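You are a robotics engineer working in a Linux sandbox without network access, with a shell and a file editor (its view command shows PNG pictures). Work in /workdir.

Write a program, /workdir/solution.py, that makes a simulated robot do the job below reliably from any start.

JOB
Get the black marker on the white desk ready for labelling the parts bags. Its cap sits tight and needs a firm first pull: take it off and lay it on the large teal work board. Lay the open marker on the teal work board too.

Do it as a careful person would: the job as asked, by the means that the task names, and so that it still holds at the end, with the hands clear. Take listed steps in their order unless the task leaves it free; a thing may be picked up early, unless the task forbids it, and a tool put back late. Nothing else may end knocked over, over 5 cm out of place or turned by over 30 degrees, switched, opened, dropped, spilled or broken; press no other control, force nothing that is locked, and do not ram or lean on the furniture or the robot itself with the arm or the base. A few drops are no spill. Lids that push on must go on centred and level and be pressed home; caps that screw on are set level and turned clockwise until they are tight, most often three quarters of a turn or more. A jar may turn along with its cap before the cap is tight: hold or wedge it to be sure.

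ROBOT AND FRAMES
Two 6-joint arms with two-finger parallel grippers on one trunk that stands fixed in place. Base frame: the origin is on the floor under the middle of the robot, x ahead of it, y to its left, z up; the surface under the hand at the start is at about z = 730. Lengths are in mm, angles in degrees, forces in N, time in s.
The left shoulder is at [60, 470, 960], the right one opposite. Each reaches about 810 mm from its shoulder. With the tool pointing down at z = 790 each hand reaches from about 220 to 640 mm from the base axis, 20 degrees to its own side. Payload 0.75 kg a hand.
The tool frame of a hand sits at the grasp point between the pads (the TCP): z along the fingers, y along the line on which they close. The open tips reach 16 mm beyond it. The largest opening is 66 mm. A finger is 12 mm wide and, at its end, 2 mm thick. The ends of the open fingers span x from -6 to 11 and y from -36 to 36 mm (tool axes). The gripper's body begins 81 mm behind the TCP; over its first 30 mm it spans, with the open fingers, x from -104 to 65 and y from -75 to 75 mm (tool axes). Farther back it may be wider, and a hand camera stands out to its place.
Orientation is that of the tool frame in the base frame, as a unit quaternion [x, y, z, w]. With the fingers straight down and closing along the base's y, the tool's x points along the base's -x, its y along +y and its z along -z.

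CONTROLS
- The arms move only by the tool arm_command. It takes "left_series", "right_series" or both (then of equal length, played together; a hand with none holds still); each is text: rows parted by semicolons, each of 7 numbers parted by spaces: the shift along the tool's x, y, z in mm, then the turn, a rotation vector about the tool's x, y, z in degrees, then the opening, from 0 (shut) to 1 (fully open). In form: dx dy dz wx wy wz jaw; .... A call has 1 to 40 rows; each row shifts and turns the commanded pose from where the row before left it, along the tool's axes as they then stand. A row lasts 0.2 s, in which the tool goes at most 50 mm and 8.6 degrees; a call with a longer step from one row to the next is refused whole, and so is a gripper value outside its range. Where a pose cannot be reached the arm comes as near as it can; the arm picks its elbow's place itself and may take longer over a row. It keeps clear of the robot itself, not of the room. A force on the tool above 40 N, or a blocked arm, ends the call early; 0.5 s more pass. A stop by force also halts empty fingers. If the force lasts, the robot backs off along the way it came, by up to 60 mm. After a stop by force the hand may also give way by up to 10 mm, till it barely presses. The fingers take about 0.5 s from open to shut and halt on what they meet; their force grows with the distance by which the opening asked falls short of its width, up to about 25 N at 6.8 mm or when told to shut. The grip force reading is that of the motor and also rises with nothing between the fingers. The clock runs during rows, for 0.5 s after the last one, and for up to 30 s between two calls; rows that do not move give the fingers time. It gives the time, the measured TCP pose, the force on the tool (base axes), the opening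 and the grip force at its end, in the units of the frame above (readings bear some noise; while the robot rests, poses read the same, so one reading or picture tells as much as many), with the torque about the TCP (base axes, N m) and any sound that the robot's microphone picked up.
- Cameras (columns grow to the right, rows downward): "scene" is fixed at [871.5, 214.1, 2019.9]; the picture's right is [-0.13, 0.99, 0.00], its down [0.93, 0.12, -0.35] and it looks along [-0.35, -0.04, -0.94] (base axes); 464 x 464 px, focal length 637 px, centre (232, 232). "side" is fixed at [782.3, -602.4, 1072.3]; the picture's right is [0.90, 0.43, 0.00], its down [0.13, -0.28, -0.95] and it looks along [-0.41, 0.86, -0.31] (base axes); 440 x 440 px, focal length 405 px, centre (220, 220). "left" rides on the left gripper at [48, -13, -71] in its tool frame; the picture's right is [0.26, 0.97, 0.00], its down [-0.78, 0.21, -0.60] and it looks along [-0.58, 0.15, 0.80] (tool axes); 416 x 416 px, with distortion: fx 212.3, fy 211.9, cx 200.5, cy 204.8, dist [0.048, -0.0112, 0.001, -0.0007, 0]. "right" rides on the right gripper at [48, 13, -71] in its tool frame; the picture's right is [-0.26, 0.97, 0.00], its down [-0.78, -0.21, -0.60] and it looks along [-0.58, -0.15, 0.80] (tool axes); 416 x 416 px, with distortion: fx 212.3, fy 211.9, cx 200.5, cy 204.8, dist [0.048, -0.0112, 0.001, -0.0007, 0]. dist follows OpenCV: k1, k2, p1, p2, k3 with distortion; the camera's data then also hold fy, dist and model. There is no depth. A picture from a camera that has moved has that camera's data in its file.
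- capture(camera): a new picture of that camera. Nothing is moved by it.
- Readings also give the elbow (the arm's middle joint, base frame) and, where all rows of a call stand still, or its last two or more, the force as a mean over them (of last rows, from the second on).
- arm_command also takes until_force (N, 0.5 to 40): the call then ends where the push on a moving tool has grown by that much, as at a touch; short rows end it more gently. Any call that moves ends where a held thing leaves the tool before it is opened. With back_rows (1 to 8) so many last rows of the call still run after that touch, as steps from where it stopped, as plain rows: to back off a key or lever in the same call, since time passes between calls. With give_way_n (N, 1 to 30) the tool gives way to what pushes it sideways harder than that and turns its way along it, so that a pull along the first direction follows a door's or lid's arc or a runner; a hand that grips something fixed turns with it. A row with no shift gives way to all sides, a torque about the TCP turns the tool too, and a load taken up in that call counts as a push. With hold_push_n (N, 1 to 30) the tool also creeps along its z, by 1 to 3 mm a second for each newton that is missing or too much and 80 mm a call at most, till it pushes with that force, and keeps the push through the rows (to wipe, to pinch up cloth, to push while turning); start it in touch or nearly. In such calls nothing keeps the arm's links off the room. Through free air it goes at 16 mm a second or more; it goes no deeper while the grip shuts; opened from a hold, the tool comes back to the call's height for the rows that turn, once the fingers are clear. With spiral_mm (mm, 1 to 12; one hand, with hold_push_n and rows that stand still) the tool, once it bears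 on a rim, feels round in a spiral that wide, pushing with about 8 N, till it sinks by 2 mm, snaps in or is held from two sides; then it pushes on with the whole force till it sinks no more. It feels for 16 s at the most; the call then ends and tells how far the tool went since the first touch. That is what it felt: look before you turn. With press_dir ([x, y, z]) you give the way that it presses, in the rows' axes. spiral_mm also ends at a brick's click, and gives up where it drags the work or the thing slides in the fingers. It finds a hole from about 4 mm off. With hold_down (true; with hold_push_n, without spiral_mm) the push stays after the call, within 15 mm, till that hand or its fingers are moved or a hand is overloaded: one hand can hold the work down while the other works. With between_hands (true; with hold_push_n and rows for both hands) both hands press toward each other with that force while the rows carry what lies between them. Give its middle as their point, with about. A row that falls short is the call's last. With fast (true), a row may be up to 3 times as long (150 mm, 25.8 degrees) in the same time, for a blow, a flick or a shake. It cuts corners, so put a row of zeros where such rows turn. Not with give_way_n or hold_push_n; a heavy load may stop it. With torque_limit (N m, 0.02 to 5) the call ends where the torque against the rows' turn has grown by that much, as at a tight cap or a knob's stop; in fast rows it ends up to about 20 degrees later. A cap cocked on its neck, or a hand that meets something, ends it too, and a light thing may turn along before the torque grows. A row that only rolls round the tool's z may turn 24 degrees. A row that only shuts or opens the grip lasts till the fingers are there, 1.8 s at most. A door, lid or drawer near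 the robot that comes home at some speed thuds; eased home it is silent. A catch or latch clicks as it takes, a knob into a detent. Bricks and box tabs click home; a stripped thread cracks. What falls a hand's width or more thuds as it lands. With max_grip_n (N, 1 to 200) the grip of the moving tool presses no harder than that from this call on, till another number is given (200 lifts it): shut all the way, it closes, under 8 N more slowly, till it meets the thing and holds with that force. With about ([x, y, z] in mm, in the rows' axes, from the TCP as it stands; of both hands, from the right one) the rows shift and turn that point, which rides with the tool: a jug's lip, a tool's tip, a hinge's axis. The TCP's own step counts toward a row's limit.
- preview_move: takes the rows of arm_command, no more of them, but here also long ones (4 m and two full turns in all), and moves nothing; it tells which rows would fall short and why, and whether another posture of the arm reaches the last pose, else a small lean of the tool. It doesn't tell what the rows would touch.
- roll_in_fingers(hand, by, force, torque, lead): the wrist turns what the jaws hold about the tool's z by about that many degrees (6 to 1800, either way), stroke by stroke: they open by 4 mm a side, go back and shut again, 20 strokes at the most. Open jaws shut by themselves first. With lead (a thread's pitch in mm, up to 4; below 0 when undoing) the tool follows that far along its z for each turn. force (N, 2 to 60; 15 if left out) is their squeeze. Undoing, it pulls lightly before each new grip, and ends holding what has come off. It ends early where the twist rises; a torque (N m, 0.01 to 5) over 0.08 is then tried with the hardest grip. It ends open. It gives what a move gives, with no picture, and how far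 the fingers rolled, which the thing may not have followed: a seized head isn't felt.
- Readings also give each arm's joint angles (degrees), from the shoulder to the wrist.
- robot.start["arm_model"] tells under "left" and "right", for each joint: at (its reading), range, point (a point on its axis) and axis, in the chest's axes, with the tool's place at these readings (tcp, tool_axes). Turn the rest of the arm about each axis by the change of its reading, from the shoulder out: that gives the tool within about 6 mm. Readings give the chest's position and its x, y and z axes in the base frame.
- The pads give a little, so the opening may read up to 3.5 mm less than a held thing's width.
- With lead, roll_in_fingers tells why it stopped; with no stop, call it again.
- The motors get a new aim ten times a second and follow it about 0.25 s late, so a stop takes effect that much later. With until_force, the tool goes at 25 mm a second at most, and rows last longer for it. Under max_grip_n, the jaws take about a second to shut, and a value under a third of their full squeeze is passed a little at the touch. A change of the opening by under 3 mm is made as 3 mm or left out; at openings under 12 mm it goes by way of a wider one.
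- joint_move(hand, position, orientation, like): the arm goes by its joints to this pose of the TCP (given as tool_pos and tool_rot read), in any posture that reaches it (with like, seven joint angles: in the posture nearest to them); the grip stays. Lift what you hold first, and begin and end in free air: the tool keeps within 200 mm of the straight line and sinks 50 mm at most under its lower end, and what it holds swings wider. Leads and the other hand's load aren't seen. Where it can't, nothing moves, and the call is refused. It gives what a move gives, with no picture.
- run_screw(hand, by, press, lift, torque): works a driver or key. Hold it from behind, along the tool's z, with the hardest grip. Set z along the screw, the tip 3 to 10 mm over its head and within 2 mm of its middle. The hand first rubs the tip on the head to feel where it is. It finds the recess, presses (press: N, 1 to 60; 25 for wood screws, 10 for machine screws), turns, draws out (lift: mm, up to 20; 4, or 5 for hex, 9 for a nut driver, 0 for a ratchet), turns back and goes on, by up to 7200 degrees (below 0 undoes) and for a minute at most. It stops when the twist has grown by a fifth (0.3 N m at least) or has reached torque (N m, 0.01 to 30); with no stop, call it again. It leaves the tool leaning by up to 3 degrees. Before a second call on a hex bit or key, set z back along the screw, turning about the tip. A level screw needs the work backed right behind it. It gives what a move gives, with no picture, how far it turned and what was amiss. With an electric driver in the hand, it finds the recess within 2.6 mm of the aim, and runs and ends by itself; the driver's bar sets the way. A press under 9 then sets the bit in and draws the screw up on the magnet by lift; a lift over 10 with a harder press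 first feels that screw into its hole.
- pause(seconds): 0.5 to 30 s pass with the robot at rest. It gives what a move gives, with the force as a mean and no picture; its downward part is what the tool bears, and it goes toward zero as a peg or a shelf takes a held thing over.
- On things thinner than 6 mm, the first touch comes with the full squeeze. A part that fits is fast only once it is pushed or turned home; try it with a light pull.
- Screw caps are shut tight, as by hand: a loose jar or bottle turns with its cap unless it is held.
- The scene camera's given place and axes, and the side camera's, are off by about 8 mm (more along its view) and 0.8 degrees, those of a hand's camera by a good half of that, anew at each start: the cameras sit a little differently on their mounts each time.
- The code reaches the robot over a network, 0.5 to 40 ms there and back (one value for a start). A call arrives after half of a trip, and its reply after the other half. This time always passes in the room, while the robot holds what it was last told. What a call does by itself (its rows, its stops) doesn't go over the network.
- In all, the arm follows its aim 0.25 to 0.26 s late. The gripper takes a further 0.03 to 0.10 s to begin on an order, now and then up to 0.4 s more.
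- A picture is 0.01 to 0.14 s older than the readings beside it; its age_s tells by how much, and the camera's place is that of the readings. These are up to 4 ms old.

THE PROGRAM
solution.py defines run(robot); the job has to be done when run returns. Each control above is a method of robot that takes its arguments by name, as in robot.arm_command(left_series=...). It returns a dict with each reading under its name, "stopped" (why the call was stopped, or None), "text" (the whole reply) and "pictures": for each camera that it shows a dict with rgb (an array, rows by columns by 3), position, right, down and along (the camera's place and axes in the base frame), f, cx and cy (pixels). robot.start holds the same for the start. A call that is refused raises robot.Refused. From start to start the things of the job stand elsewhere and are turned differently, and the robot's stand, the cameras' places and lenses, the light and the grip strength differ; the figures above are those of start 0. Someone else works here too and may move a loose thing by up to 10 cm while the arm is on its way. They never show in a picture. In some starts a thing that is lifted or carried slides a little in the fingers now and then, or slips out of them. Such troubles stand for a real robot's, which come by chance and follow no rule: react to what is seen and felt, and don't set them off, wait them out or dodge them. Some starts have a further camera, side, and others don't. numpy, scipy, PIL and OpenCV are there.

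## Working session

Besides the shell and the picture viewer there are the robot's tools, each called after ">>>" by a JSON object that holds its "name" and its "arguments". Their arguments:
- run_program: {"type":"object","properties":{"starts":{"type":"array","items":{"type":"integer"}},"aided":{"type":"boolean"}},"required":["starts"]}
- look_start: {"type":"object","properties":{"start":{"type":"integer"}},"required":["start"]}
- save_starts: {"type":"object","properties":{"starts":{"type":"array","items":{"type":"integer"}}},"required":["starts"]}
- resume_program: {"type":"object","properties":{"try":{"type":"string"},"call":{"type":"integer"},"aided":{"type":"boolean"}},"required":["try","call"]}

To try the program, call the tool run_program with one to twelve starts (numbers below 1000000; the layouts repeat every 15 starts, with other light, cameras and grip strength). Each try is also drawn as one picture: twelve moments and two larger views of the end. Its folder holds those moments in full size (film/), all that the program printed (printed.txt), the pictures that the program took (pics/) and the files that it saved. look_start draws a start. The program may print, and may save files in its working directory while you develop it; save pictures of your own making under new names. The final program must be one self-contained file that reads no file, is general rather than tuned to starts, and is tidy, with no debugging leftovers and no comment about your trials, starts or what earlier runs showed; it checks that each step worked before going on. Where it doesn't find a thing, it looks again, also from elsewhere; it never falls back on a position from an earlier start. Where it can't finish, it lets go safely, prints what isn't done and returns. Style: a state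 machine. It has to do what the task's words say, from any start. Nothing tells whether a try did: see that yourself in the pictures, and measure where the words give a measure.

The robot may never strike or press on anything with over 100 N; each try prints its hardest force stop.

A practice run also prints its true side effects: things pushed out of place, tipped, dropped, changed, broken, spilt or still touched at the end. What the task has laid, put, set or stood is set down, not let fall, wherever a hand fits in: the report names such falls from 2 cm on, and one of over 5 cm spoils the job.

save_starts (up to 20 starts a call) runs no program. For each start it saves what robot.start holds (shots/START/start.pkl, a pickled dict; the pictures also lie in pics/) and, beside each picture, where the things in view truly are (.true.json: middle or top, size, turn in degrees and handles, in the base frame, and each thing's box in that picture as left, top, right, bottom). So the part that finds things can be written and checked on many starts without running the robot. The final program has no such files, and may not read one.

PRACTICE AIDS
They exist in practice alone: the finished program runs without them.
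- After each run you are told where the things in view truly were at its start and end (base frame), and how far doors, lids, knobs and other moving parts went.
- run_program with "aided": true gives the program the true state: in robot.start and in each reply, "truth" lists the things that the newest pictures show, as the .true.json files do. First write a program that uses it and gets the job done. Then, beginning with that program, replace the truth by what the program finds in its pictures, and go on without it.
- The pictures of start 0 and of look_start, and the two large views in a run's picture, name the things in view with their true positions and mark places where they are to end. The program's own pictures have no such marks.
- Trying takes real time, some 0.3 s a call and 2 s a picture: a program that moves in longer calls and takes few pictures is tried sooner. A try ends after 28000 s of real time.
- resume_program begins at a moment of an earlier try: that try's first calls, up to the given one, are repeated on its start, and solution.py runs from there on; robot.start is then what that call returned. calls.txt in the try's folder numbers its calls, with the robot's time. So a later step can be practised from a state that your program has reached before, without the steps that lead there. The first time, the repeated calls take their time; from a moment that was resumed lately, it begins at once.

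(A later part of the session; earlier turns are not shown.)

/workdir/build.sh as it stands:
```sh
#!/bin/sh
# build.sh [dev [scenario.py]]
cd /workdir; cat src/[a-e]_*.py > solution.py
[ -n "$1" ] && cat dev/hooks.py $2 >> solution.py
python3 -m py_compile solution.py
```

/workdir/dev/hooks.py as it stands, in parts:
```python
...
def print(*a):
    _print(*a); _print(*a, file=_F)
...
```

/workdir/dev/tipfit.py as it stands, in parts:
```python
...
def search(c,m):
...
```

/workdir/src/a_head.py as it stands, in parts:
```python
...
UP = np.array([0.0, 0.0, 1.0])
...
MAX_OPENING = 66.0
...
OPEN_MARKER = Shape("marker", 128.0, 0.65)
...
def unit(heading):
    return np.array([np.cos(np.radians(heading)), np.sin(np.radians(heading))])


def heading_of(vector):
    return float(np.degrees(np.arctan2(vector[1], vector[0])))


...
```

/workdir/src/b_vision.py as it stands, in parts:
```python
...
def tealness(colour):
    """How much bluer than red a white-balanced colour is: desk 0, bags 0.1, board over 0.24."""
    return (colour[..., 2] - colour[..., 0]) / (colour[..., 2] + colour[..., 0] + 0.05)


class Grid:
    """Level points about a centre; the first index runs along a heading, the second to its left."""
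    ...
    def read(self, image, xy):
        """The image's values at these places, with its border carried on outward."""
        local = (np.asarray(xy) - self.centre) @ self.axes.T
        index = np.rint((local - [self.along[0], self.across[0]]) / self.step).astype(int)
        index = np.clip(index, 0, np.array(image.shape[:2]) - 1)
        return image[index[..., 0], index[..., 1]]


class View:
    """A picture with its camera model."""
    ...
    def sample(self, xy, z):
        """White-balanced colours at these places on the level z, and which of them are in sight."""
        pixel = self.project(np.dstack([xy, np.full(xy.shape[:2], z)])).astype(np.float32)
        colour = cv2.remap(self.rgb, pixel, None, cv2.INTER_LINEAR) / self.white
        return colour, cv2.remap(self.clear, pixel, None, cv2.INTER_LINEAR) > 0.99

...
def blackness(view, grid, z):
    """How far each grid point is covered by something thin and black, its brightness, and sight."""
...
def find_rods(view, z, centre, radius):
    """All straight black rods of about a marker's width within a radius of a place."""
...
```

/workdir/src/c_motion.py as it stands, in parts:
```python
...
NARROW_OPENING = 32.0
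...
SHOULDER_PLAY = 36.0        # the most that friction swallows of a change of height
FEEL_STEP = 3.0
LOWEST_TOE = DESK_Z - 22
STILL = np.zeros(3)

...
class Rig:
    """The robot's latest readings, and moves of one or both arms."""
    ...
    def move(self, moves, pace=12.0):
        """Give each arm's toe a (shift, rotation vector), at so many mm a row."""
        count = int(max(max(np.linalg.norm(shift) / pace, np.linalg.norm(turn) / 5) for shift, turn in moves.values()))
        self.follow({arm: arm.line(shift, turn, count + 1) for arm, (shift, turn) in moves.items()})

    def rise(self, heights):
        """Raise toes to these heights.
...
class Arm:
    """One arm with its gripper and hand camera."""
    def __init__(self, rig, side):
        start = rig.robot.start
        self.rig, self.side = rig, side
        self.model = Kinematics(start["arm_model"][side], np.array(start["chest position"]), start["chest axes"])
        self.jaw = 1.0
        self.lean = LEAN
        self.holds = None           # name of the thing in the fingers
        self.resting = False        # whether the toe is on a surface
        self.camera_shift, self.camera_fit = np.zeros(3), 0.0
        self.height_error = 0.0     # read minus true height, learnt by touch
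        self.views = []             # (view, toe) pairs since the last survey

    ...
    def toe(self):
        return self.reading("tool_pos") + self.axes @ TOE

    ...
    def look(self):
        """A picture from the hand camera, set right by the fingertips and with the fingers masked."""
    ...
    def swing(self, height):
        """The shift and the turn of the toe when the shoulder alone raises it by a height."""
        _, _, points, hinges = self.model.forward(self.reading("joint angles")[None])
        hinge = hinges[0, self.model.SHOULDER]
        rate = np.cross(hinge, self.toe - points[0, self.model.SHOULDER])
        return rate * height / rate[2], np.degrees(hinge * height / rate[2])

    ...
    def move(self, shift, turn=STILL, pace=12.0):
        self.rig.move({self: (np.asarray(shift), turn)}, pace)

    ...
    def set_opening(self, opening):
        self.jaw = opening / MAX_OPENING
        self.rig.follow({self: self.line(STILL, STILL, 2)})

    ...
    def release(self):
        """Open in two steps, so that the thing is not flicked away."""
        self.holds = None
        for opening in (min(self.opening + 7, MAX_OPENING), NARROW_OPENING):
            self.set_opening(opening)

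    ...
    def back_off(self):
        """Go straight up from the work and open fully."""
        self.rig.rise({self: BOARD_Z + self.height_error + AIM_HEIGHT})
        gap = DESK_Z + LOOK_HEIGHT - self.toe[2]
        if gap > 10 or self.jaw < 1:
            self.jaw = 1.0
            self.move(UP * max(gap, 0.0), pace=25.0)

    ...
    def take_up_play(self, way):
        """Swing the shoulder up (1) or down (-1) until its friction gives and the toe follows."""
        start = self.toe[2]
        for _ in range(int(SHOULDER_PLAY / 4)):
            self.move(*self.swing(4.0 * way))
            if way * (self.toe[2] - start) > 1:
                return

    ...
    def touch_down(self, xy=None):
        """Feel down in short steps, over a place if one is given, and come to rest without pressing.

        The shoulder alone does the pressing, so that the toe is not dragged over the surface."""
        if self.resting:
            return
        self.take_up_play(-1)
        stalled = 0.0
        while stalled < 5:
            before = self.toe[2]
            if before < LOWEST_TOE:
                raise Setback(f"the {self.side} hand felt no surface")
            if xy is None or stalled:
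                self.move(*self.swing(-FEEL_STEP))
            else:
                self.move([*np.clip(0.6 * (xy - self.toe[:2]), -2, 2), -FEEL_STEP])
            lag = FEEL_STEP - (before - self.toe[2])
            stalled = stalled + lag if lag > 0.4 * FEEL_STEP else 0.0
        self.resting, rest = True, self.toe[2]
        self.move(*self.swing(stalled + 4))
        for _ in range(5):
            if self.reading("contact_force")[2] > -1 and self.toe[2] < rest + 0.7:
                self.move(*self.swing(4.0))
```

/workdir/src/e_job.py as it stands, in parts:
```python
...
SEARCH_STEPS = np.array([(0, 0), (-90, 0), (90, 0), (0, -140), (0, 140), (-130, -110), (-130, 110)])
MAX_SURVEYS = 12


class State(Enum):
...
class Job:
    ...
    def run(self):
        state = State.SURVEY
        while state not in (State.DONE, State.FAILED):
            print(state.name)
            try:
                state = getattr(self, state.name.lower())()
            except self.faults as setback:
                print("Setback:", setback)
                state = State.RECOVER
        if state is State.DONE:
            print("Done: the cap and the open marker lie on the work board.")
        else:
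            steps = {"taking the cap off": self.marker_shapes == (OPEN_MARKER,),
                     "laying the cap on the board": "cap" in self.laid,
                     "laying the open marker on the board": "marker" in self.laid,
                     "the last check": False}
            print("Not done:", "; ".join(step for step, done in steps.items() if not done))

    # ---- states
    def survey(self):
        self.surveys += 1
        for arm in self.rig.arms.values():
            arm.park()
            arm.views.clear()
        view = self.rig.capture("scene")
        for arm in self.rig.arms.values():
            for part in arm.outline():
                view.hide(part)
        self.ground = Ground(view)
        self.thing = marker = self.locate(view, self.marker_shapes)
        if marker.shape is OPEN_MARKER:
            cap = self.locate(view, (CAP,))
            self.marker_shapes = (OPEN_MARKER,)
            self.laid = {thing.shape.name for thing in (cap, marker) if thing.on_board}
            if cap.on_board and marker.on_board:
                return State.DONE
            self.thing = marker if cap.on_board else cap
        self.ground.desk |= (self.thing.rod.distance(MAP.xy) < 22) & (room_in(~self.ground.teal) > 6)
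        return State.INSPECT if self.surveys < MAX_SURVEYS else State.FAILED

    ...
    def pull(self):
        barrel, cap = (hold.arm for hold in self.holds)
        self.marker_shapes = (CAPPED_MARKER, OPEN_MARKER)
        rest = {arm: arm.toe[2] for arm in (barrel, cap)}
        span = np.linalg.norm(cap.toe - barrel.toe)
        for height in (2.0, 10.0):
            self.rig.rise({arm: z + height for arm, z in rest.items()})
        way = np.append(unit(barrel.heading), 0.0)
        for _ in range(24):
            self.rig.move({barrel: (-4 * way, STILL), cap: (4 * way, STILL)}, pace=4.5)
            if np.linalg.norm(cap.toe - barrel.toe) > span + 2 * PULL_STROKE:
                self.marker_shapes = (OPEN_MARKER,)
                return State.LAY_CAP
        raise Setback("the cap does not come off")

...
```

```bash
cd /workdir && python3 - <<'EOF'
import re
p='src/c_motion.py'; s=open(p).read()
s=s.replace("""FEEL_STEP = 3.0
""","""FEEL_STEP = 3.0
LANDING_CREEP = 3.0         # how far a toe slides outward as it settles on a surface
""")
s=s.replace("""        self.take_up_play(-1)
        stalled = 0.0
        while stalled < 5:""","""        self.take_up_play(-1)
        creep = LANDING_CREEP * unit(heading_of(self.swing(1.0)[0]))
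        stalled = 0.0
        while stalled < 5:""")
s=s.replace("np.clip(0.6 * (xy - self.toe[:2]), -2, 2)","np.clip(0.6 * (xy - creep - self.toe[:2]), -2, 2)")
open(p,'w').write(s)

p='src/e_job.py'; s=open(p).read()
s=s.replace("""        if state is State.DONE:
            print("Done: the cap and the open marker lie on the work board.")
        else:
            steps = {"taking the cap off": self.marker_shapes == (OPEN_MARKER,),
                     "laying the cap on the board": "cap" in self.laid,
                     "laying the open marker on the board": "marker" in self.laid,
                     "the last check": False}
            print("Not done:", "; ".join(step for step, done in steps.items() if not done))
""","""        if state is State.DONE:
            print("Done: the cap and the open marker lie on the work board.")
        else:
            steps = {"taking the cap off": self.marker_shapes == (OPEN_MARKER,),
                     "laying the cap on the board": "cap" in self.laid,
                     "laying the open marker on the board": "marker" in self.laid}
            left = [step for step, done in steps.items() if not done]
            print("Not done:", "; ".join(left) or "making sure that both still lie on the board")
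""")
s=s.replace("""        for height in (2.0, 10.0):
            self.rig.rise({arm: z + height for arm, z in rest.items()})
        way = np.append(unit(barrel.heading), 0.0)
        for _ in range(24):
            self.rig.move({barrel: (-4 * way, STILL), cap: (4 * way, STILL)}, pace=4.5)
""","""        for height in (2.0, PULL_HEIGHT):
            self.rig.rise({arm: z + height for arm, z in rest.items()})
        way = np.append(unit(barrel.heading), 0.0)
        for _ in range(24):
            drop = {arm: np.clip(arm.toe[2] - z - PULL_HEIGHT - 4, 0.0, 3.0) for arm, z in rest.items()}
            self.rig.move({arm: (4 * sign * way - drop[arm] * UP, STILL) for arm, sign in ((barrel, -1), (cap, 1))})
""")
s=s.replace("""        for arm in self.rig.arms.values():
            try:
                if arm.holds:
                    self.last_place[arm.holds] = arm.toe[:2]
                    arm.touch_down()
                if arm.jaw == 0:
                    arm.release()
                arm.back_off()
            except self.faults as setback:
                print("Setback:", setback)
        return State.SURVEY if self.surveys < MAX_SURVEYS else State.FAILED

    # ---- steps
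""","""        for step in (self.set_down, Arm.release, Arm.back_off):
            for arm in self.rig.arms.values():
                self.insist(step, arm)
        return State.SURVEY if self.surveys < MAX_SURVEYS else State.FAILED

    # ---- steps

    def insist(self, step, arm):
        \"\"\"Carry out a step, taking it up again where it is cut short.\"\"\"
        for _ in range(3):
            try:
                return step(arm)
            except self.faults as setback:
                print("Setback:", setback)

    def set_down(self, arm):
        if arm.holds:
            self.last_place[arm.holds] = arm.toe[:2]
            arm.touch_down()
""")
s=s.replace("""MAX_SURVEYS = 12
""","""PULL_HEIGHT = 10.0
MAX_SURVEYS = 12
""")
open(p,'w').write(s)

p='src/c_motion.py'; s=open(p).read()
s=s.replace("""        self.holds = None
        for opening in (min(self.opening + 7, MAX_OPENING), NARROW_OPENING):
            self.set_opening(opening)
""","""        self.holds = None
        for opening in (self.opening + 7, NARROW_OPENING):
            if self.jaw * MAX_OPENING < opening <= NARROW_OPENING:
                self.set_opening(opening)
""")
open(p,'w').write(s)
EOF
./build.sh dev && echo ok
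```

```text
ok
```

>>> {"name": "run_program", "arguments": {"starts": [7,8,9,10,11,12]}}

```text
start 7: the program ran to its end; ended at 111 s after 127 calls; force stops 0; side effects: none; picture: runs/008_start7/film.png
truly, at the start (base frame, mm): black marker middle [441.0, 14.0, 735.0], turned 0.0 degrees; work board middle [688.0, 178.0, 736.0], turned 89.0 degrees; remote back cover middle [580.0, -135.0, 742.0], turned 170.0 degrees; car remote middle [587.0, -136.0, 735.0], turned 170.0 degrees; open plastic bag middle [550.0, 355.0, 789.0]; marker cap middle [441.0, 72.0, 736.0], turned 0.0 degrees; remote back cover middle [610.0, -225.0, 742.0], turned -170.0 degrees; car remote middle [617.0, -224.0, 735.0], turned -170.0 degrees; small plastic bag middle [558.0, 248.0, 744.0]; small plastic bag middle [563.0, 165.0, 744.0]; remote back cover middle [675.0, -115.0, 742.0], turned 94.0 degrees; new remote shell middle [675.0, -122.0, 735.0], turned 94.0 degrees; coin cell middle [542.0, -365.0, 736.0], turned -90.0 degrees; coin cell middle [539.0, -395.0, 736.0], turned -90.0 degrees; plastic job tag middle [682.0, -230.0, 731.0], turned -94.0 degrees; cell tray middle [540.0, -395.0, 733.0], turned 90.0 degrees
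truly, at the end (base frame, mm): black marker middle [576.0, 46.0, 747.0], turned -25.0 degrees; work board middle [688.0, 178.0, 736.0], turned 89.0 degrees; open plastic bag middle [550.0, 355.0, 789.0]; small plastic bag middle [558.0, 248.0, 744.0]; coin cell middle [542.0, -365.0, 736.0], turned -90.0 degrees; coin cell middle [539.0, -395.0, 736.0], turned -90.0 degrees; cell tray middle [540.0, -395.0, 733.0], turned 90.0 degrees; small plastic bag middle [563.0, 165.0, 744.0]; remote back cover middle [610.0, -225.0, 742.0], turned -170.0 degrees; remote back cover middle [580.0, -135.0, 742.0], turned 170.0 degrees; car remote middle [617.0, -224.0, 735.0], turned -170.0 degrees; car remote middle [587.0, -136.0, 735.0], turned 170.0 degrees; marker cap middle [549.0, 74.0, 748.0], turned 35.0 degrees; signal tester button middle [686.0, -325.0, 755.0], slid to -0.0 (shut 0.0, open 2.0); signal tester middle [680.0, -325.0, 741.0], turned -90.0 degrees; plastic job tag middle [682.0, -230.0, 731.0], turned -94.0 degrees
truly, parts that move: signal tester button slides from 0 (shut) to 2 (open) mm: -0 at the start, -0 to -0 on the way, -0 at the end
SURVEY
INSPECT
GRIP_BARREL
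GRIP_CAP
PULL
LAY_CAP
LAY_MARKER
SURVEY
Done: the cap and the open marker lie on the work board.

start 8: the program ran to its end; ended at 161 s after 181 calls; force stops 0; side effects: none; picture: runs/008_start8/film.png
truly, at the start (base frame, mm): black marker middle [391.0, 64.0, 735.0], turned 0.0 degrees; work board middle [638.0, 228.0, 736.0], turned 89.0 degrees; open plastic bag middle [500.0, 405.0, 789.0]; small plastic bag middle [508.0, 298.0, 744.0]; small plastic bag middle [513.0, 215.0, 744.0]; marker cap middle [391.0, 122.0, 736.0], turned 0.0 degrees; bag of spare parts middle [700.0, 378.0, 772.0]; remote back cover middle [530.0, -85.0, 742.0], turned 170.0 degrees; car remote middle [537.0, -86.0, 735.0], turned 170.0 degrees; remote back cover middle [560.0, -175.0, 742.0], turned -170.0 degrees; car remote middle [567.0, -174.0, 735.0], turned -170.0 degrees; coin cell middle [492.0, -315.0, 736.0], turned -90.0 degrees; remote back cover middle [625.0, -65.0, 742.0], turned 94.0 degrees; new remote shell middle [625.0, -72.0, 735.0], turned 94.0 degrees; coin cell middle [489.0, -345.0, 736.0], turned -90.0 degrees; cell tray middle [490.0, -345.0, 733.0], turned 90.0 degrees
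truly, at the end (base frame, mm): black marker middle [525.0, 91.0, 747.0], turned -32.0 degrees; work board middle [638.0, 228.0, 736.0], turned 89.0 degrees; coin cell middle [492.0, -315.0, 736.0], turned -90.0 degrees; small plastic bag middle [508.0, 298.0, 744.0]; coin cell middle [489.0, -345.0, 736.0], turned -90.0 degrees; open plastic bag middle [500.0, 405.0, 789.0]; cell tray middle [490.0, -345.0, 733.0], turned 90.0 degrees; small plastic bag middle [513.0, 215.0, 744.0]; coin cell middle [492.0, -375.0, 736.0], turned -90.0 degrees; marker cap middle [493.0, 141.0, 748.0], turned 33.0 degrees; remote back cover middle [560.0, -175.0, 742.0], turned -170.0 degrees; car remote middle [567.0, -174.0, 735.0], turned -170.0 degrees; remote back cover middle [530.0, -85.0, 742.0], turned 170.0 degrees; car remote middle [537.0, -86.0, 735.0], turned 170.0 degrees; signal tester button middle [636.0, -275.0, 755.0], slid to -0.0 (shut 0.0, open 2.0); cell tester button middle [621.0, -365.0, 755.0], slid to -0.0 (shut 0.0, open 2.0)
truly, parts that move: cell tester button slides from 0 (shut) to 2 (open) mm: -0 at the start, -0 to -0 on the way, -0 at the end; signal tester button slides from 0 (shut) to 2 (open) mm: -0 at the start, -0 to -0 on the way, -0 at the end
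SURVEY
INSPECT
GRIP_BARREL
GRIP_CAP
PULL
LAY_CAP
Setback: the cap is not seen where it was laid
RECOVER
SURVEY
INSPECT
MOVE_THING
SURVEY
Done: the cap and the open marker lie on the work board.

start 9: the program ran to its end; ended at 386 s after 397 calls; force stops 0; side effects: none; picture: runs/008_start9/film.png
truly, at the start (base frame, mm): black marker middle [391.0, 14.0, 735.0], turned 0.0 degrees; work board middle [638.0, 178.0, 736.0], turned 89.0 degrees; open plastic bag middle [500.0, 355.0, 789.0]; marker cap middle [391.0, 72.0, 736.0], turned 0.0 degrees; small plastic bag middle [508.0, 248.0, 744.0]; remote back cover middle [530.0, -135.0, 742.0], turned 170.0 degrees; small plastic bag middle [513.0, 165.0, 744.0]; car remote middle [537.0, -136.0, 735.0], turned 170.0 degrees; remote back cover middle [560.0, -225.0, 742.0], turned -170.0 degrees; car remote middle [567.0, -224.0, 735.0], turned -170.0 degrees; remote back cover middle [625.0, -115.0, 742.0], turned 94.0 degrees; new remote shell middle [625.0, -122.0, 735.0], turned 94.0 degrees; coin cell middle [492.0, -365.0, 736.0], turned -90.0 degrees; plastic job tag middle [632.0, -230.0, 731.0], turned -94.0 degrees; bag of spare parts middle [700.0, 328.0, 772.0]; coin cell middle [489.0, -395.0, 736.0], turned -90.0 degrees
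truly, at the end (base frame, mm): black marker middle [403.0, 20.0, 735.0], turned 0.0 degrees; work board middle [638.0, 178.0, 736.0], turned 89.0 degrees; open plastic bag middle [500.0, 355.0, 789.0]; small plastic bag middle [508.0, 248.0, 744.0]; coin cell middle [492.0, -365.0, 736.0], turned -90.0 degrees; marker cap middle [404.0, 79.0, 736.0], turned 0.0 degrees; small plastic bag middle [513.0, 165.0, 744.0]; coin cell middle [489.0, -395.0, 736.0], turned -90.0 degrees; cell tray middle [490.0, -395.0, 733.0], turned 90.0 degrees; remote back cover middle [560.0, -225.0, 742.0], turned -170.0 degrees; coin cell middle [492.0, -425.0, 736.0], turned -90.0 degrees; remote back cover middle [530.0, -135.0, 742.0], turned 170.0 degrees; car remote middle [567.0, -224.0, 735.0], turned -170.0 degrees; car remote middle [537.0, -136.0, 735.0], turned 170.0 degrees; signal tester button middle [636.0, -325.0, 755.0], slid to -0.0 (shut 0.0, open 2.0); signal tester middle [630.0, -325.0, 741.0], turned -90.0 degrees
truly, parts that move: signal tester button slides from 0 (shut) to 2 (open) mm: -0 at the start, -0 to -0 on the way, -0 at the end
SURVEY
INSPECT
GRIP_BARREL
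GRIP_CAP
Setback: the cap is not where it was
RECOVER
SURVEY
INSPECT
GRIP_BARREL
GRIP_CAP
Setback: the cap is not where it was
RECOVER
SURVEY
INSPECT
GRIP_BARREL
GRIP_CAP
Setback: the cap is not where it was
RECOVER
SURVEY
INSPECT
GRIP_BARREL
GRIP_CAP
Setback: the cap is not where it was
RECOVER
SURVEY
INSPECT
GRIP_BARREL
GRIP_CAP
Setback: the cap is not where it was
RECOVER
SURVEY
INSPECT
GRIP_BARREL
GRIP_CAP
Setback: the cap is not where it was
RECOVER
SURVEY
INSPECT
GRIP_BARREL
GRIP_CAP
Setback: the cap is not where it was
RECOVER
SURVEY
INSPECT
GRIP_BARREL
GRIP_CAP
Setback: the cap is not where it was
RECOVER
SURVEY
INSPECT
GRIP_BARREL
GRIP_CAP
Setback: the cap is not where it was
RECOVER
SURVEY
INSPECT
GRIP_BARREL
GRIP_CAP
Setback: the cap is not where it was
RECOVER
SURVEY
INSPECT
GRIP_BARREL
GRIP_CAP
Setback: the cap is not where it was
RECOVER
SURVEY
Not done: taking the cap off; laying the cap on the board; laying the open marker on the board

start 10: the program ran to its end; ended at 108 s after 125 calls; force stops 0; side effects: none; picture: runs/008_start10/film.png
truly, at the start (base frame, mm): black marker middle [391.0, 64.0, 735.0], turned 0.0 degrees; work board middle [638.0, 228.0, 736.0], turned 89.0 degrees; open plastic bag middle [500.0, 405.0, 789.0]; small plastic bag middle [508.0, 298.0, 744.0]; small plastic bag middle [513.0, 215.0, 744.0]; marker cap middle [391.0, 123.0, 736.0], turned 0.0 degrees; remote back cover middle [530.0, -85.0, 742.0], turned 170.0 degrees; car remote middle [537.0, -86.0, 735.0], turned 170.0 degrees; bag of spare parts middle [700.0, 378.0, 772.0]; remote back cover middle [560.0, -175.0, 742.0], turned -170.0 degrees; car remote middle [567.0, -174.0, 735.0], turned -170.0 degrees; remote back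 cover middle [625.0, -65.0, 742.0], turned 94.0 degrees; new remote shell middle [626.0, -72.0, 735.0], turned 94.0 degrees; coin cell middle [492.0, -315.0, 736.0], turned -90.0 degrees; plastic job tag middle [632.0, -180.0, 731.0], turned -94.0 degrees; cell tray middle [490.0, -345.0, 733.0], turned 90.0 degrees
truly, at the end (base frame, mm): black marker middle [524.0, 97.0, 747.0], turned 150.0 degrees; work board middle [638.0, 228.0, 736.0], turned 89.0 degrees; coin cell middle [492.0, -315.0, 736.0], turned -90.0 degrees; small plastic bag middle [508.0, 298.0, 744.0]; open plastic bag middle [500.0, 405.0, 789.0]; cell tray middle [490.0, -345.0, 733.0], turned 90.0 degrees; small plastic bag middle [513.0, 215.0, 744.0]; marker cap middle [494.0, 150.0, 748.0], turned 28.0 degrees; remote back cover middle [560.0, -175.0, 742.0], turned -170.0 degrees; car remote middle [567.0, -174.0, 735.0], turned -170.0 degrees; remote back cover middle [530.0, -85.0, 742.0], turned 170.0 degrees; car remote middle [537.0, -86.0, 735.0], turned 170.0 degrees; signal tester button middle [636.0, -275.0, 755.0], slid to -0.0 (shut 0.0, open 2.0); signal tester middle [630.0, -275.0, 741.0], turned -90.0 degrees; remote shell middle [557.0, -469.0, 741.0], turned 176.0 degrees; plastic job tag middle [632.0, -180.0, 731.0], turned -94.0 degrees
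truly, parts that move: signal tester button slides from 0 (shut) to 2 (open) mm: -0 at the start, -0 to -0 on the way, -0 at the end
SURVEY
INSPECT
GRIP_BARREL
GRIP_CAP
PULL
LAY_CAP
LAY_MARKER
SURVEY
Done: the cap and the open marker lie on the work board.

start 11: the program ran to its end; ended at 115 s after 133 calls; force stops 0; side effects: none; picture: runs/008_start11/film.png
truly, at the start (base frame, mm): black marker middle [391.0, 14.0, 735.0], turned 0.0 degrees; work board middle [638.0, 178.0, 736.0], turned 89.0 degrees; open plastic bag middle [500.0, 355.0, 789.0]; small plastic bag middle [508.0, 248.0, 744.0]; marker cap middle [391.0, 72.0, 736.0], turned 0.0 degrees; small plastic bag middle [513.0, 165.0, 744.0]; bag of spare parts middle [700.0, 328.0, 772.0]; remote back cover middle [530.0, -135.0, 742.0], turned 170.0 degrees; car remote middle [537.0, -136.0, 735.0], turned 170.0 degrees; remote back cover middle [560.0, -225.0, 742.0], turned -170.0 degrees; car remote middle [567.0, -224.0, 735.0], turned -170.0 degrees; remote back cover middle [625.0, -115.0, 742.0], turned 94.0 degrees; new remote shell middle [625.0, -122.0, 735.0], turned 94.0 degrees; coin cell middle [492.0, -365.0, 736.0], turned -90.0 degrees
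truly, at the end (base frame, mm): black marker middle [526.0, 47.0, 747.0], turned -25.0 degrees; work board middle [638.0, 178.0, 736.0], turned 89.0 degrees; open plastic bag middle [500.0, 355.0, 789.0]; small plastic bag middle [508.0, 248.0, 744.0]; coin cell middle [492.0, -365.0, 736.0], turned -90.0 degrees; small plastic bag middle [513.0, 165.0, 744.0]; coin cell middle [489.0, -395.0, 736.0], turned -90.0 degrees; cell tray middle [490.0, -395.0, 733.0], turned 90.0 degrees; remote back cover middle [560.0, -225.0, 742.0], turned -170.0 degrees; coin cell middle [492.0, -425.0, 736.0], turned -90.0 degrees; remote back cover middle [530.0, -135.0, 742.0], turned 170.0 degrees; car remote middle [567.0, -224.0, 735.0], turned -170.0 degrees; car remote middle [537.0, -136.0, 735.0], turned 170.0 degrees; marker cap middle [498.0, 81.0, 748.0], turned 29.0 degrees; signal tester button middle [636.0, -325.0, 755.0], slid to -0.0 (shut 0.0, open 2.0); signal tester middle [630.0, -325.0, 741.0], turned -90.0 degrees
truly, parts that move: signal tester button slides from 0 (shut) to 2 (open) mm: -0 at the start, -0 to -0 on the way, -0 at the end
SURVEY
INSPECT
GRIP_BARREL
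GRIP_CAP
PULL
LAY_CAP
LAY_MARKER
SURVEY
Done: the cap and the open marker lie on the work board.

start 12: the program ran to its end; ended at 132 s after 155 calls; force stops 0; side effects: none; picture: runs/008_start12/film.png
truly, at the start (base frame, mm): black marker middle [391.0, 14.0, 735.0], turned 0.0 degrees; work board middle [638.0, 178.0, 736.0], turned 89.0 degrees; marker cap middle [391.0, 72.0, 736.0], turned 0.0 degrees; open plastic bag middle [500.0, 355.0, 789.0]; small plastic bag middle [508.0, 248.0, 744.0]; small plastic bag middle [513.0, 165.0, 744.0]; remote back cover middle [530.0, -135.0, 742.0], turned 170.0 degrees; car remote middle [537.0, -136.0, 735.0], turned 170.0 degrees; remote back cover middle [560.0, -225.0, 742.0], turned -170.0 degrees; car remote middle [567.0, -224.0, 735.0], turned -170.0 degrees; remote back cover middle [625.0, -115.0, 742.0], turned 94.0 degrees; new remote shell middle [625.0, -122.0, 735.0], turned 94.0 degrees; plastic job tag middle [632.0, -230.0, 731.0], turned -94.0 degrees; bag of spare parts middle [700.0, 328.0, 772.0]; coin cell middle [492.0, -365.0, 736.0], turned -90.0 degrees; coin cell middle [489.0, -395.0, 736.0], turned -90.0 degrees
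truly, at the end (base frame, mm): black marker middle [514.0, 48.0, 747.0], turned -21.0 degrees; work board middle [638.0, 178.0, 736.0], turned 89.0 degrees; open plastic bag middle [500.0, 355.0, 789.0]; small plastic bag middle [508.0, 248.0, 744.0]; coin cell middle [492.0, -365.0, 736.0], turned -90.0 degrees; small plastic bag middle [513.0, 165.0, 744.0]; cell tray middle [490.0, -395.0, 733.0], turned 90.0 degrees; remote back cover middle [560.0, -225.0, 742.0], turned -170.0 degrees; coin cell middle [492.0, -425.0, 736.0], turned -90.0 degrees; remote back cover middle [530.0, -135.0, 742.0], turned 170.0 degrees; car remote middle [567.0, -224.0, 735.0], turned -170.0 degrees; marker cap middle [486.0, 78.0, 748.0], turned 27.0 degrees; car remote middle [537.0, -136.0, 735.0], turned 170.0 degrees; signal tester button middle [636.0, -325.0, 755.0], slid to -0.0 (shut 0.0, open 2.0); signal tester middle [630.0, -325.0, 741.0], turned -90.0 degrees; plastic job tag middle [632.0, -230.0, 731.0], turned -94.0 degrees
truly, parts that move: signal tester button slides from 0 (shut) to 2 (open) mm: -0 at the start, -0 to -0 on the way, -0 at the end
SURVEY
INSPECT
GRIP_BARREL
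GRIP_CAP
PULL
LAY_CAP
LAY_MARKER
SURVEY
Done: the cap and the open marker lie on the work board.
```

```bash
cd /workdir && awk '/^RECOVER/{n++} n<1' runs/008_start9/trace.txt | cut -c1-230 | grep -v ' t=.*d=\[' ; awk '/^RECOVER/{n++} n<1' runs/008_start9/trace.txt | cut -c1-200 | tail -12; echo; grep -n 'camera_offset' runs/008_start9/trace.txt | head -30
```

```text
SURVEY
    # 3 capture scene log 3
    > find_thing Shape(name='marker', length=137.0, flare=1.15) [c=[378.   22.3] h=88.0 L=138.0 w=9.8 ew=[ 9.1 11. ] free=(True, True) q=1.00] share=0.00 misfit=0.09 (0.9s)
INSPECT
    # 5 capture right log 5
    > camera_offset (array([ 0.5, -3.2,  5.2]), 0.9815367581642006) (0.2s)
    > find_thing Shape(name='marker', length=137.0, flare=1.15) [c=[379.3  16.3] h=92.6 L=131.5 w=9.7 ew=[ 9.3 10.7] free=(True, True) q=0.99] share=0.00 misfit=0.26 (0.1s)
    > align ('right', array([-8.,  6.])) (0.0s)
GRIP_BARREL
    # 8 capture right log 8
    > aim [c=[376.   21.1] h=93.1 L=131.5 w=9.8 ew=[ 9.6 10.6] free=(True, False) q=0.99] want=[378.1 -18.6] miss=[-2.7  3.7] (0.1s)
    # 26 capture right log 26
    > aim [c=[376.    7.9] h=93.2 L=100.0 w=10.1 ew=[10.1 10.1] free=(True, False) q=0.95] want=[377.4 -16.1] miss=[1.5 4.3] (0.1s)
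GRIP_CAP
    # 29 capture left log 29
    > camera_offset (array([ 2. ,  4. , -3.8]), 0.9248301855765678) (0.2s)
Setback: the cap is not where it was
    #22 r t=24.1 d=[2.7 2.7 9.2] toe=[376.  -21.1 726. ] h=91.9 ln=34.8 rl=-0.5 F=[-7.4 -8.8  4.7] w=32.4 g=0.8 
    #23 r t=24.8 d=[1.1 1.2 4. ] toe=[375.4 -20.6 726. ] h=91.9 ln=34.7 rl=-0.6 F=[-4.2 -6.   0.4] w=32.0 g=0.0 
    #24 r t=25.5 d=[1.1 1.1 4. ] toe=[375.5 -19.6 726.4] h=91.9 ln=34.9 rl=-0.5 F=[-1.1 -2.6 -0.8] w=32.0 g=0.0 
    #25 r t=26.3 d=[1.1 1.2 4. ] toe=[375.9 -20.5 725.9] h=91.8 ln=34.6 rl=-0.5 F=[-4.3 -5.  -4.6] w=32.0 g=0.1 
    # 26 capture right log 26
    > aim [c=[376.    7.9] h=93.2 L=100.0 w=10.1 ew=[10.1 10.1] free=(True, False) q=0.95] want=[377.4 -16.1] miss=[1.5 4.3] (0.1s)
    #27 r t=27.5 d=[0. 0. 0.] toe=[376.7 -18.4 727.8] h=92.4 ln=35.2 rl=-0.0 F=[ 1.7  1.4 -0.1] w=8.6 g=24.2 
GRIP_CAP
    #28 l t=29.6 d=[  49.9 -182.3   -5.3] toe=[373.5  84.8 846.5] h=-87.8 ln=34.6 rl=-0.5 F=[-9.5 10.5  3.3] w=65.9 g=0.0 
    # 29 capture left log 29
    > camera_offset (array([ 2. ,  4. , -3.8]), 0.9248301855765678) (0.2s)
Setback: the cap is not where it was

9:    > camera_offset (array([ 0.5, -3.2,  5.2]), 0.9815367581642006) (0.2s)
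40:    > camera_offset (array([ 2. ,  4. , -3.8]), 0.9248301855765678) (0.2s)
```

```bash
cd /workdir && awk '/^LAY_CAP/{f=1} /^RECOVER/{f=0} f' runs/008_start8/trace.txt | cut -c1-220 | tail -22; ls runs/008_start9/pics | head -20; ls runs/008_start8/pics
```

```text
    #80 l t=71.9 d=[ 9.9 -3.  -0.9] toe=[489.6 136.2 760.3] h=-59.0 ln=39.0 rl=-0.1 F=[-9.4  8.   7.8] w=10.1 g=26.7 
    # 81 capture left log 81
    > align ('left', array([ -6., -38.])) (0.2s)
    #82 l t=72.9 d=[-1.2  0.7 -3.9] toe=[489.3 136.5 755.9] h=-58.7 ln=38.5 rl=0.1 F=[-10.9   7.8   7.1] w=10.1 g=27.3 
    #83 l t=73.6 d=[-0.9  0.6 -2.9] toe=[488.6 136.5 753. ] h=-58.5 ln=38.1 rl=0.3 F=[-11.3   7.4   7.6] w=10.1 g=27.1 
    #84 l t=74.3 d=[-0.9  0.6 -2.9] toe=[487.6 136.3 750.8] h=-58.4 ln=37.8 rl=0.5 F=[-9.4  7.8  6.6] w=10.1 g=27.0 
    #85 l t=75.0 d=[-0.9  0.6 -3. ] toe=[487.3 136.  748.3] h=-58.6 ln=37.9 rl=0.5 F=[-4.3  4.1  6.6] w=10.1 g=26.6 
    #86 l t=75.8 d=[-1.   0.6 -2.9] toe=[485.5 137.8 744.3] h=-58.0 ln=37.2 rl=0.8 F=[-12.    7.6   7.8] w=10.1 g=26.5 
    #87 l t=76.5 d=[-1.   0.6 -3. ] toe=[485.3 137.4 743. ] h=-58.2 ln=37.2 rl=0.8 F=[-5.8  3.9  6.8] w=10.1 g=27.0 
    #88 l t=77.2 d=[-1.   0.6 -3. ] toe=[485.2 137.5 741.4] h=-58.1 ln=37.3 rl=0.9 F=[-5.2  4.9  8.5] w=10.1 g=26.8 
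    #89 l t=77.9 d=[-1.   0.6 -3. ] toe=[485.3 137.4 741.3] h=-57.9 ln=37.2 rl=1.0 F=[-8.1  6.7 10.5] w=10.1 g=27.2 
    #90 l t=78.6 d=[ 3.3 -2.   9.9] toe=[485.5 137.4 741.4] h=-57.8 ln=37.0 rl=1.0 F=[-2.1  1.6  2. ] w=10.1 g=27.4 
    #91 l t=79.4 d=[ 1.3 -0.8  3.9] toe=[485.6 137.5 741.5] h=-57.8 ln=37.0 rl=1.0 F=[-1.2  1.9 -0.7] w=10.1 g=26.7 
    #92 l t=80.1 d=[ 1.3 -0.8  3.9] toe=[486.2 136.7 742.4] h=-57.9 ln=37.2 rl=0.8 F=[ 1.6 -1.4 -5.6] w=10.1 g=27.2 
    #93 l t=81.0 d=[0. 0. 0.] toe=[486.4 136.6 742.6] h=-58.1 ln=37.3 rl=0.7 F=[ 7.8 -3.6 -4.4] w=17.3 g=0.0 
    #94 l t=82.1 d=[0. 0. 0.] toe=[486.6 136.6 742.8] h=-58.3 ln=37.4 rl=0.6 F=[ 6.9 -3.  -4.7] w=32.0 g=0.0 
    #95 l t=83.0 d=[ 6.3 -3.8 19.8] toe=[490.4 134.2 752.4] h=-58.5 ln=38.5 rl=0.2 F=[  9.8  -5.1 -10.5] w=32.0 g=0.0 
    #96 l t=84.0 d=[-0.1 -0.  14.5] toe=[492.5 133.8 768.3] h=-58.6 ln=38.7 rl=-0.1 F=[ 10.6  -6.9 -10.6] w=32.0 g=0.0 
    #97 l t=85.1 d=[ 0.7 -0.3 71.7] toe=[489.  135.8 836.2] h=-58.2 ln=38.2 rl=0.2 F=[-0.8 -0.3 -9.4] w=65.9 g=0.1 
    # 98 capture left log 98
    > find_thing None (0.1s)
Setback: the cap is not seen where it was laid
000_left.json
000_left.png
000_right.json
000_right.png
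000_scene.json
000_scene.png
000_side.json
000_side.png
004_scene.json
004_scene.png
006_right.json
006_right.png
010_right.json
010_right.png
030_right.json
030_right.png
034_left.json
034_left.png
043_scene.json
043_scene.png
000_left.json
000_left.png
000_right.json
000_right.png
000_scene.json
000_scene.png
000_side.json
000_side.png
004_scene.json
004_scene.png
006_left.json
006_left.png
010_right.json
010_right.png
014_right.json
014_right.png
032_right.json
032_right.png
035_left.json
035_left.png
041_left.json
041_left.png
059_left.json
059_left.png
079_scene.json
079_scene.png
094_left.json
094_left.png
113_left.json
113_left.png
138_scene.json
138_scene.png
140_right.json
140_right.png
144_right.json
144_right.png
161_right.json
161_right.png
180_right.json
180_right.png
183_right.json
183_right.png
205_right.json
205_right.png
207_scene.json
207_scene.png
```

```bash
cd /workdir && cat dev/mont.py && python3 dev/mont.py 2 700 runs/008_start9/pics/034_left.png runs/008_start8/pics/113_left.png
```

```text
import cv2,numpy as np,sys,glob,os
def mont(files,out,cols=4,size=400):
    ims=[]
    for f in files:
        im=cv2.resize(cv2.imread(f),(size,size),interpolation=cv2.INTER_AREA if size<416 else cv2.INTER_CUBIC)
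        cv2.putText(im,f.split('/')[-3][:14]+' '+os.path.basename(f)[:-4],(4,14),0,.45,(0,0,255),1);ims.append(im)
    while len(ims)%cols: ims.append(np.zeros_like(ims[0]))
    cv2.imwrite(out,np.vstack([np.hstack(ims[i:i+cols]) for i in range(0,len(ims),cols)]))
if __name__=='__main__':
    mont(sys.argv[3:],'/tmp/a.png',int(sys.argv[1]),int(sys.argv[2]))
```

View /tmp/a.png

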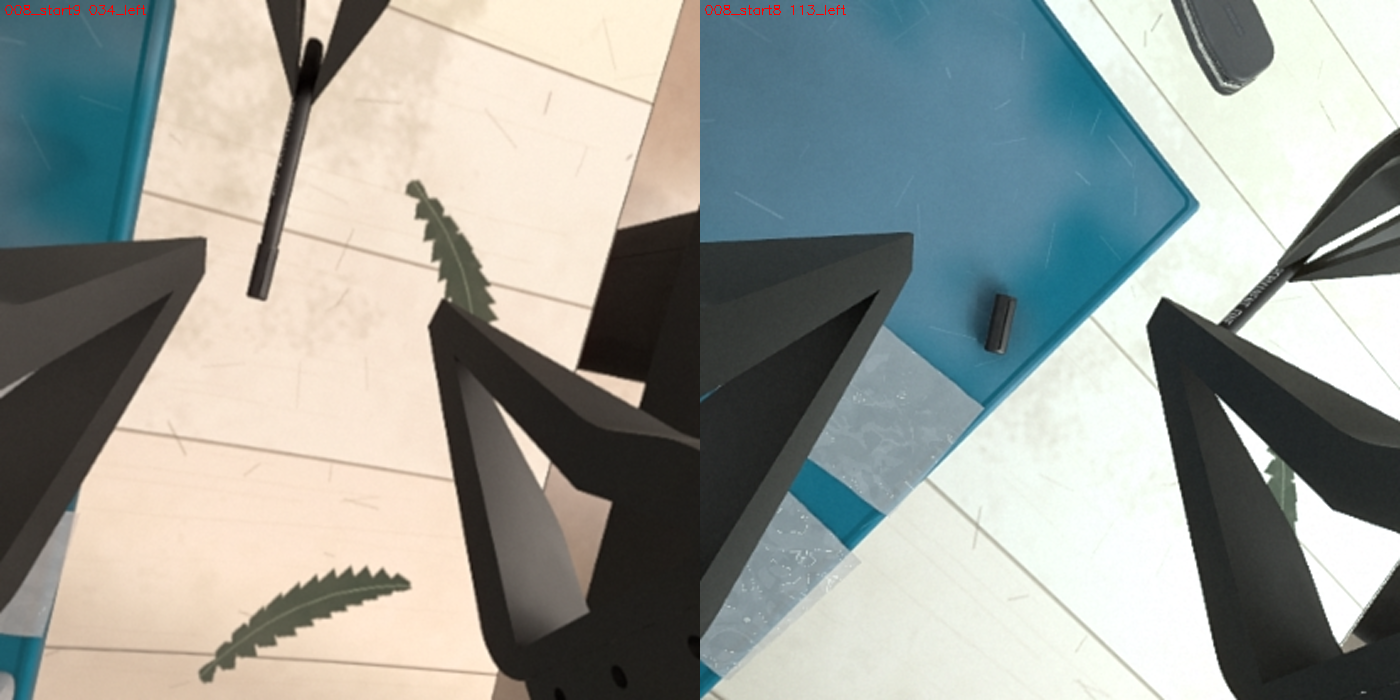

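```bash
cd /workdir && cat dev/off.py; cat > dev/replay.py <<'EOF'
import sys,pickle,numpy as np,cv2,importlib.util,types
np.set_printoptions(precision=1,suppress=True,linewidth=200)
src=''.join(open(f'/workdir/src/{n}').read() for n in ('a_head.py','b_vision.py','c_motion.py','d_plan.py','e_job.py'))
S=types.ModuleType('S'); sys.modules['S']=S; exec(src,S.__dict__)
def show(r): return f"[c={r.centre} h={r.heading:.1f} L={r.length:.1f} w={r.width:.1f} ew={np.array(r.end_widths)} free={r.free} q={r.quality:.2f}]"
class Fake:
    Refused=RuntimeError
    def __init__(s,log): s.log=log; s.start=log[0][2]; s.i=0
    def capture(s,camera): return s.log[s.i][2]
def views(run):
    """yield (index, camera, view, arm) for each capture, with calibration as in the run"""
    log=pickle.load(open(f'/workdir/runs/{run}/log.pkl','rb')); f=Fake(log); rig=S.Rig(f)
    for i,(kind,k,r) in enumerate(log):
        if kind=='arm': rig.readings.update(r)
        if kind=='capture':
            f.i=i; c=k['camera']
            if c in rig.arms: yield i,c,rig.arms[c].look(),rig.arms[c]
            else: yield i,c,rig.capture(c),None
def view_at(run,n):
    for i,c,v,a in views(run):
        if i==n: return v,a
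EOF
cat > /tmp/t.py <<'EOF'
import sys; sys.path.insert(0,'/workdir/dev')
from replay import *
v,a=view_at('008_start9',29); print(a.toe)
for r in S.find_rods(v,735.5,a.toe[:2],120): print(show(r), r.ends)
v,a=view_at('008_start8',98); print(a.toe)
for z in (735.5,747.5):
  for r in S.find_rods(v,z,a.toe[:2],70): print(z,show(r))
g=S.Grid(a.toe[:2],50,50,0.25,a.heading)
col,seen=v.sample(g.xy,747.5); cov=S.blackness(v,g,747.5)[0]
cv2.imwrite('/tmp/a.png',np.hstack([np.clip(col[...,::-1]*255*1.5,0,255),np.dstack([cov*255]*3),np.dstack([np.clip(S.tealness(col)*400,0,255)]*3)]).astype(np.uint8))
EOF
python3 /tmp/t.py; grep -n 'toe=' runs/008_start9/trace.txt | head -3
```

```text
import pickle,json,time,sys
exec(''.join(open(f'/workdir/src/{n}.py').read() for n in ('a_head','b_vision','c_motion','d_plan')))
exec(open('dev/vt.py').read().split("np.set_print")[1].split("if __name__")[0].split('\n',1)[1])
L=pickle.load(open('runs/004_start6/log.pkl','rb'))
R={}
for e in L:
    R.update(e[2]);e[2].update({k:v for k,v in R.items() if k not in e[2]})
sv=View(L[5][2]['pictures']['scene']);g=Ground(sv)
ims=[]
c,seen=sv.sample(g.grid.xy,742.)
ims.append(np.clip(c*220,0,255).astype(np.uint8)[...,::-1][40:280,140:420])
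for i,h,off in((7,'right',[1.2,2.2,2]),(13,'right',[1.2,2.2,2]),(28,'right',[1.2,2.2,2]),(111,'right',[1.2,2.2,2]),(31,'left',[-1.8,-1,5]),(35,'left',[-1.8,-1,5]),(54,'left',[-1.8,-1,5])):
    v,o,toe=handview(L[i][2],h,np.array(off))
    c,seen=v.sample(g.grid.xy,742.)
    im=np.clip(c*220*(.3+.7*seen[...,None]),0,255).astype(np.uint8)[...,::-1].copy()
    cs,_=cv2.findContours(g.board.astype(np.uint8),cv2.RETR_LIST,cv2.CHAIN_APPROX_NONE);cv2.drawContours(im,cs,-1,(0,255,0),1)
    ims.append(im[40:280,140:420])
cv2.imwrite('/tmp/a.png',np.vstack([np.hstack(ims[i:i+4]) for i in range(0,len(ims),4)]))
for s in range(20):
    d=pickle.load(open(f'shots/{s}/start.pkl','rb'));v=View(d['pictures']['scene']);g=Ground(v)
    c,seen=v.sample(g.grid.xy,742.);c=cv2.GaussianBlur(c,(0,0),1.)
    t=tealness(c);hue=(c[...,1]-c[...,0])/(c[...,2]-c[...,0]+1e-3)
    inner=g.room(g.board)>10
    other=seen&(t>.2)&(g.grid.xy[...,1]<-60)&(g.grid.xy[...,1]>-250)&(g.room(~g.board)>20)&(g.grid.xy[...,0]>400)
    bag=g.room(g.bags)>8
    print(s,'board teal',np.percentile(t[inner],[0.1,1,50]).round(2),'hue',np.percentile(hue[inner],[0.1,50,99.9]).round(2),'other hue',np.percentile(hue[other],[50,99]).round(2) if other.any() else None,'bags',np.percentile(t[bag],[50,90]).round(2))
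[373.5  84.8 846.5]
[c=[404.4   7.8] h=91.1 L=150.0 w=10.8 ew=[20.5 11.9] free=(True, True) q=0.81] [[405.8 -67.1]
 [403.   82.8]]
[489.  135.8 836.2]
2:    #1 l t=3.4 d=[ -67.2  -19.9 -115.2] toe=[329.9 268.5 876.2] h=-90.6 ln=14.7 rl=0.5 F=[13.3 -7.6 -2.7] w=65.9 g=0.1 
3:    #2 r t=6.5 d=[-142.8 -100.   -77.7] toe=[ 329.5 -266.7  878.4] h=90.6 ln=15.0 rl=-0.7 F=[12.   7.3 -2.5] w=65.9 g=0.2 
7:    #4 r t=10.0 d=[ 55.5 238.8   4.4] toe=[380.  -26.8 846.3] h=88.0 ln=35.0 rl=0.7 F=[-11.2 -10.9   3.3] w=65.9 g=0.0 
```

View /tmp/a.png

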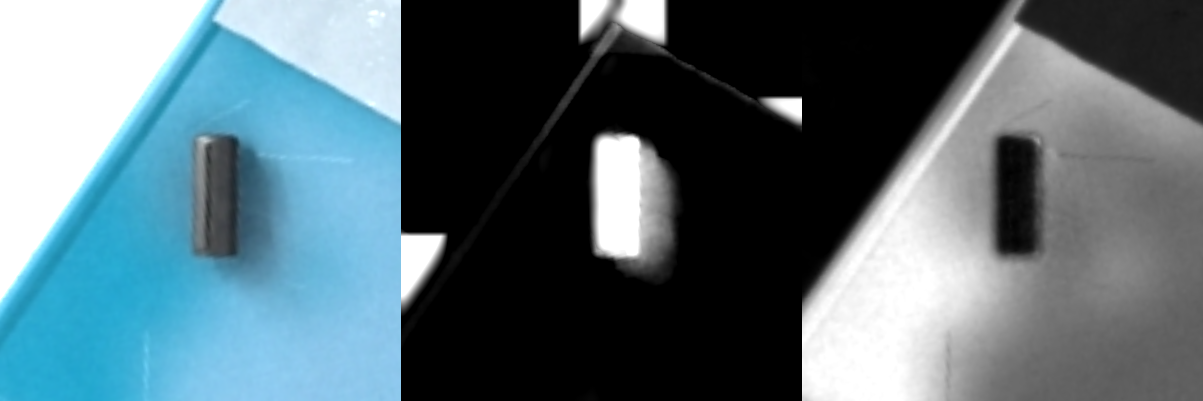

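```bash
cd /workdir && cat > dev/collect.py <<'EOF'
# collect (view, centre, heading, z, name) for things seen on the board
import sys,re,glob,os; sys.path.insert(0,'/workdir/dev')
from replay import *
items=[]
for run in sorted(os.listdir('/workdir/runs')):
    if run<'005' or not os.path.exists(f'/workdir/runs/{run}/trace.txt') : continue
    lines=open(f'/workdir/runs/{run}/trace.txt').read().split('\n')
    want={}; cur=None
    for l in lines:
        m=re.search(r'capture (\w+) log (\d+)',l)
        if m: cur=int(m.group(2))
        m=re.search(r"find_thing Shape\(name='(\w+)', length=([\d.]+).*c=\[\s*([-\d.]+)\s+([-\d.]+)\s*\] h=([-\d.]+).*share=([\d.]+)",l)
        if m: want.setdefault(cur,[]).append((m.group(1),float(m.group(2)),np.array([float(m.group(3)),float(m.group(4))]),float(m.group(5)),float(m.group(6))))
    if run=='008_start8': want[98]=[('cap',30.,np.array([488.,135.]),-58.,1.)]
    if run=='008_start9': want={k:v for k,v in want.items() if k<10}
    for i,c,v,a in views(run):
        for w in want.get(i,[]):
            items.append((run,i,c,v.__dict__.copy(),a.height_error if a else 0.,*w))
pickle.dump(items,open('/tmp/items.pkl','wb')); print(len(items))
EOF
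python3 dev/collect.py
cat > /tmp/t.py <<'EOF'
import sys; sys.path.insert(0,'/workdir/dev')
from replay import *
items=pickle.load(open('/tmp/items.pkl','rb')); tiles=[]
for run,i,c,d,he,name,L,xy,h,share in items:
    if share<0.5 or name!='cap': continue
    v=S.View.__new__(S.View); v.__dict__.update(d)
    g=S.Grid(xy,28,22,0.4,h); z=747.5
    col,seen=v.sample(g.xy,z); cov=S.blackness(v,g,z)[0]
    t=np.hstack([np.clip(col[...,::-1]*255*1.3,0,255),np.dstack([cov*255]*3),np.dstack([np.clip(S.tealness(col)*350,0,255)]*3)]).astype(np.uint8)
    cv2.putText(t,f'{run[2]}_{run[9:]} {c}',(2,10),0,.4,(0,0,255),1); tiles.append(t)
while len(tiles)%4: tiles.append(tiles[0]*0)
cv2.imwrite('/tmp/a.png',np.vstack([np.hstack(tiles[i:i+4]) for i in range(0,len(tiles),4)]))
EOF
python3 /tmp/t.py
```

```text
74
```

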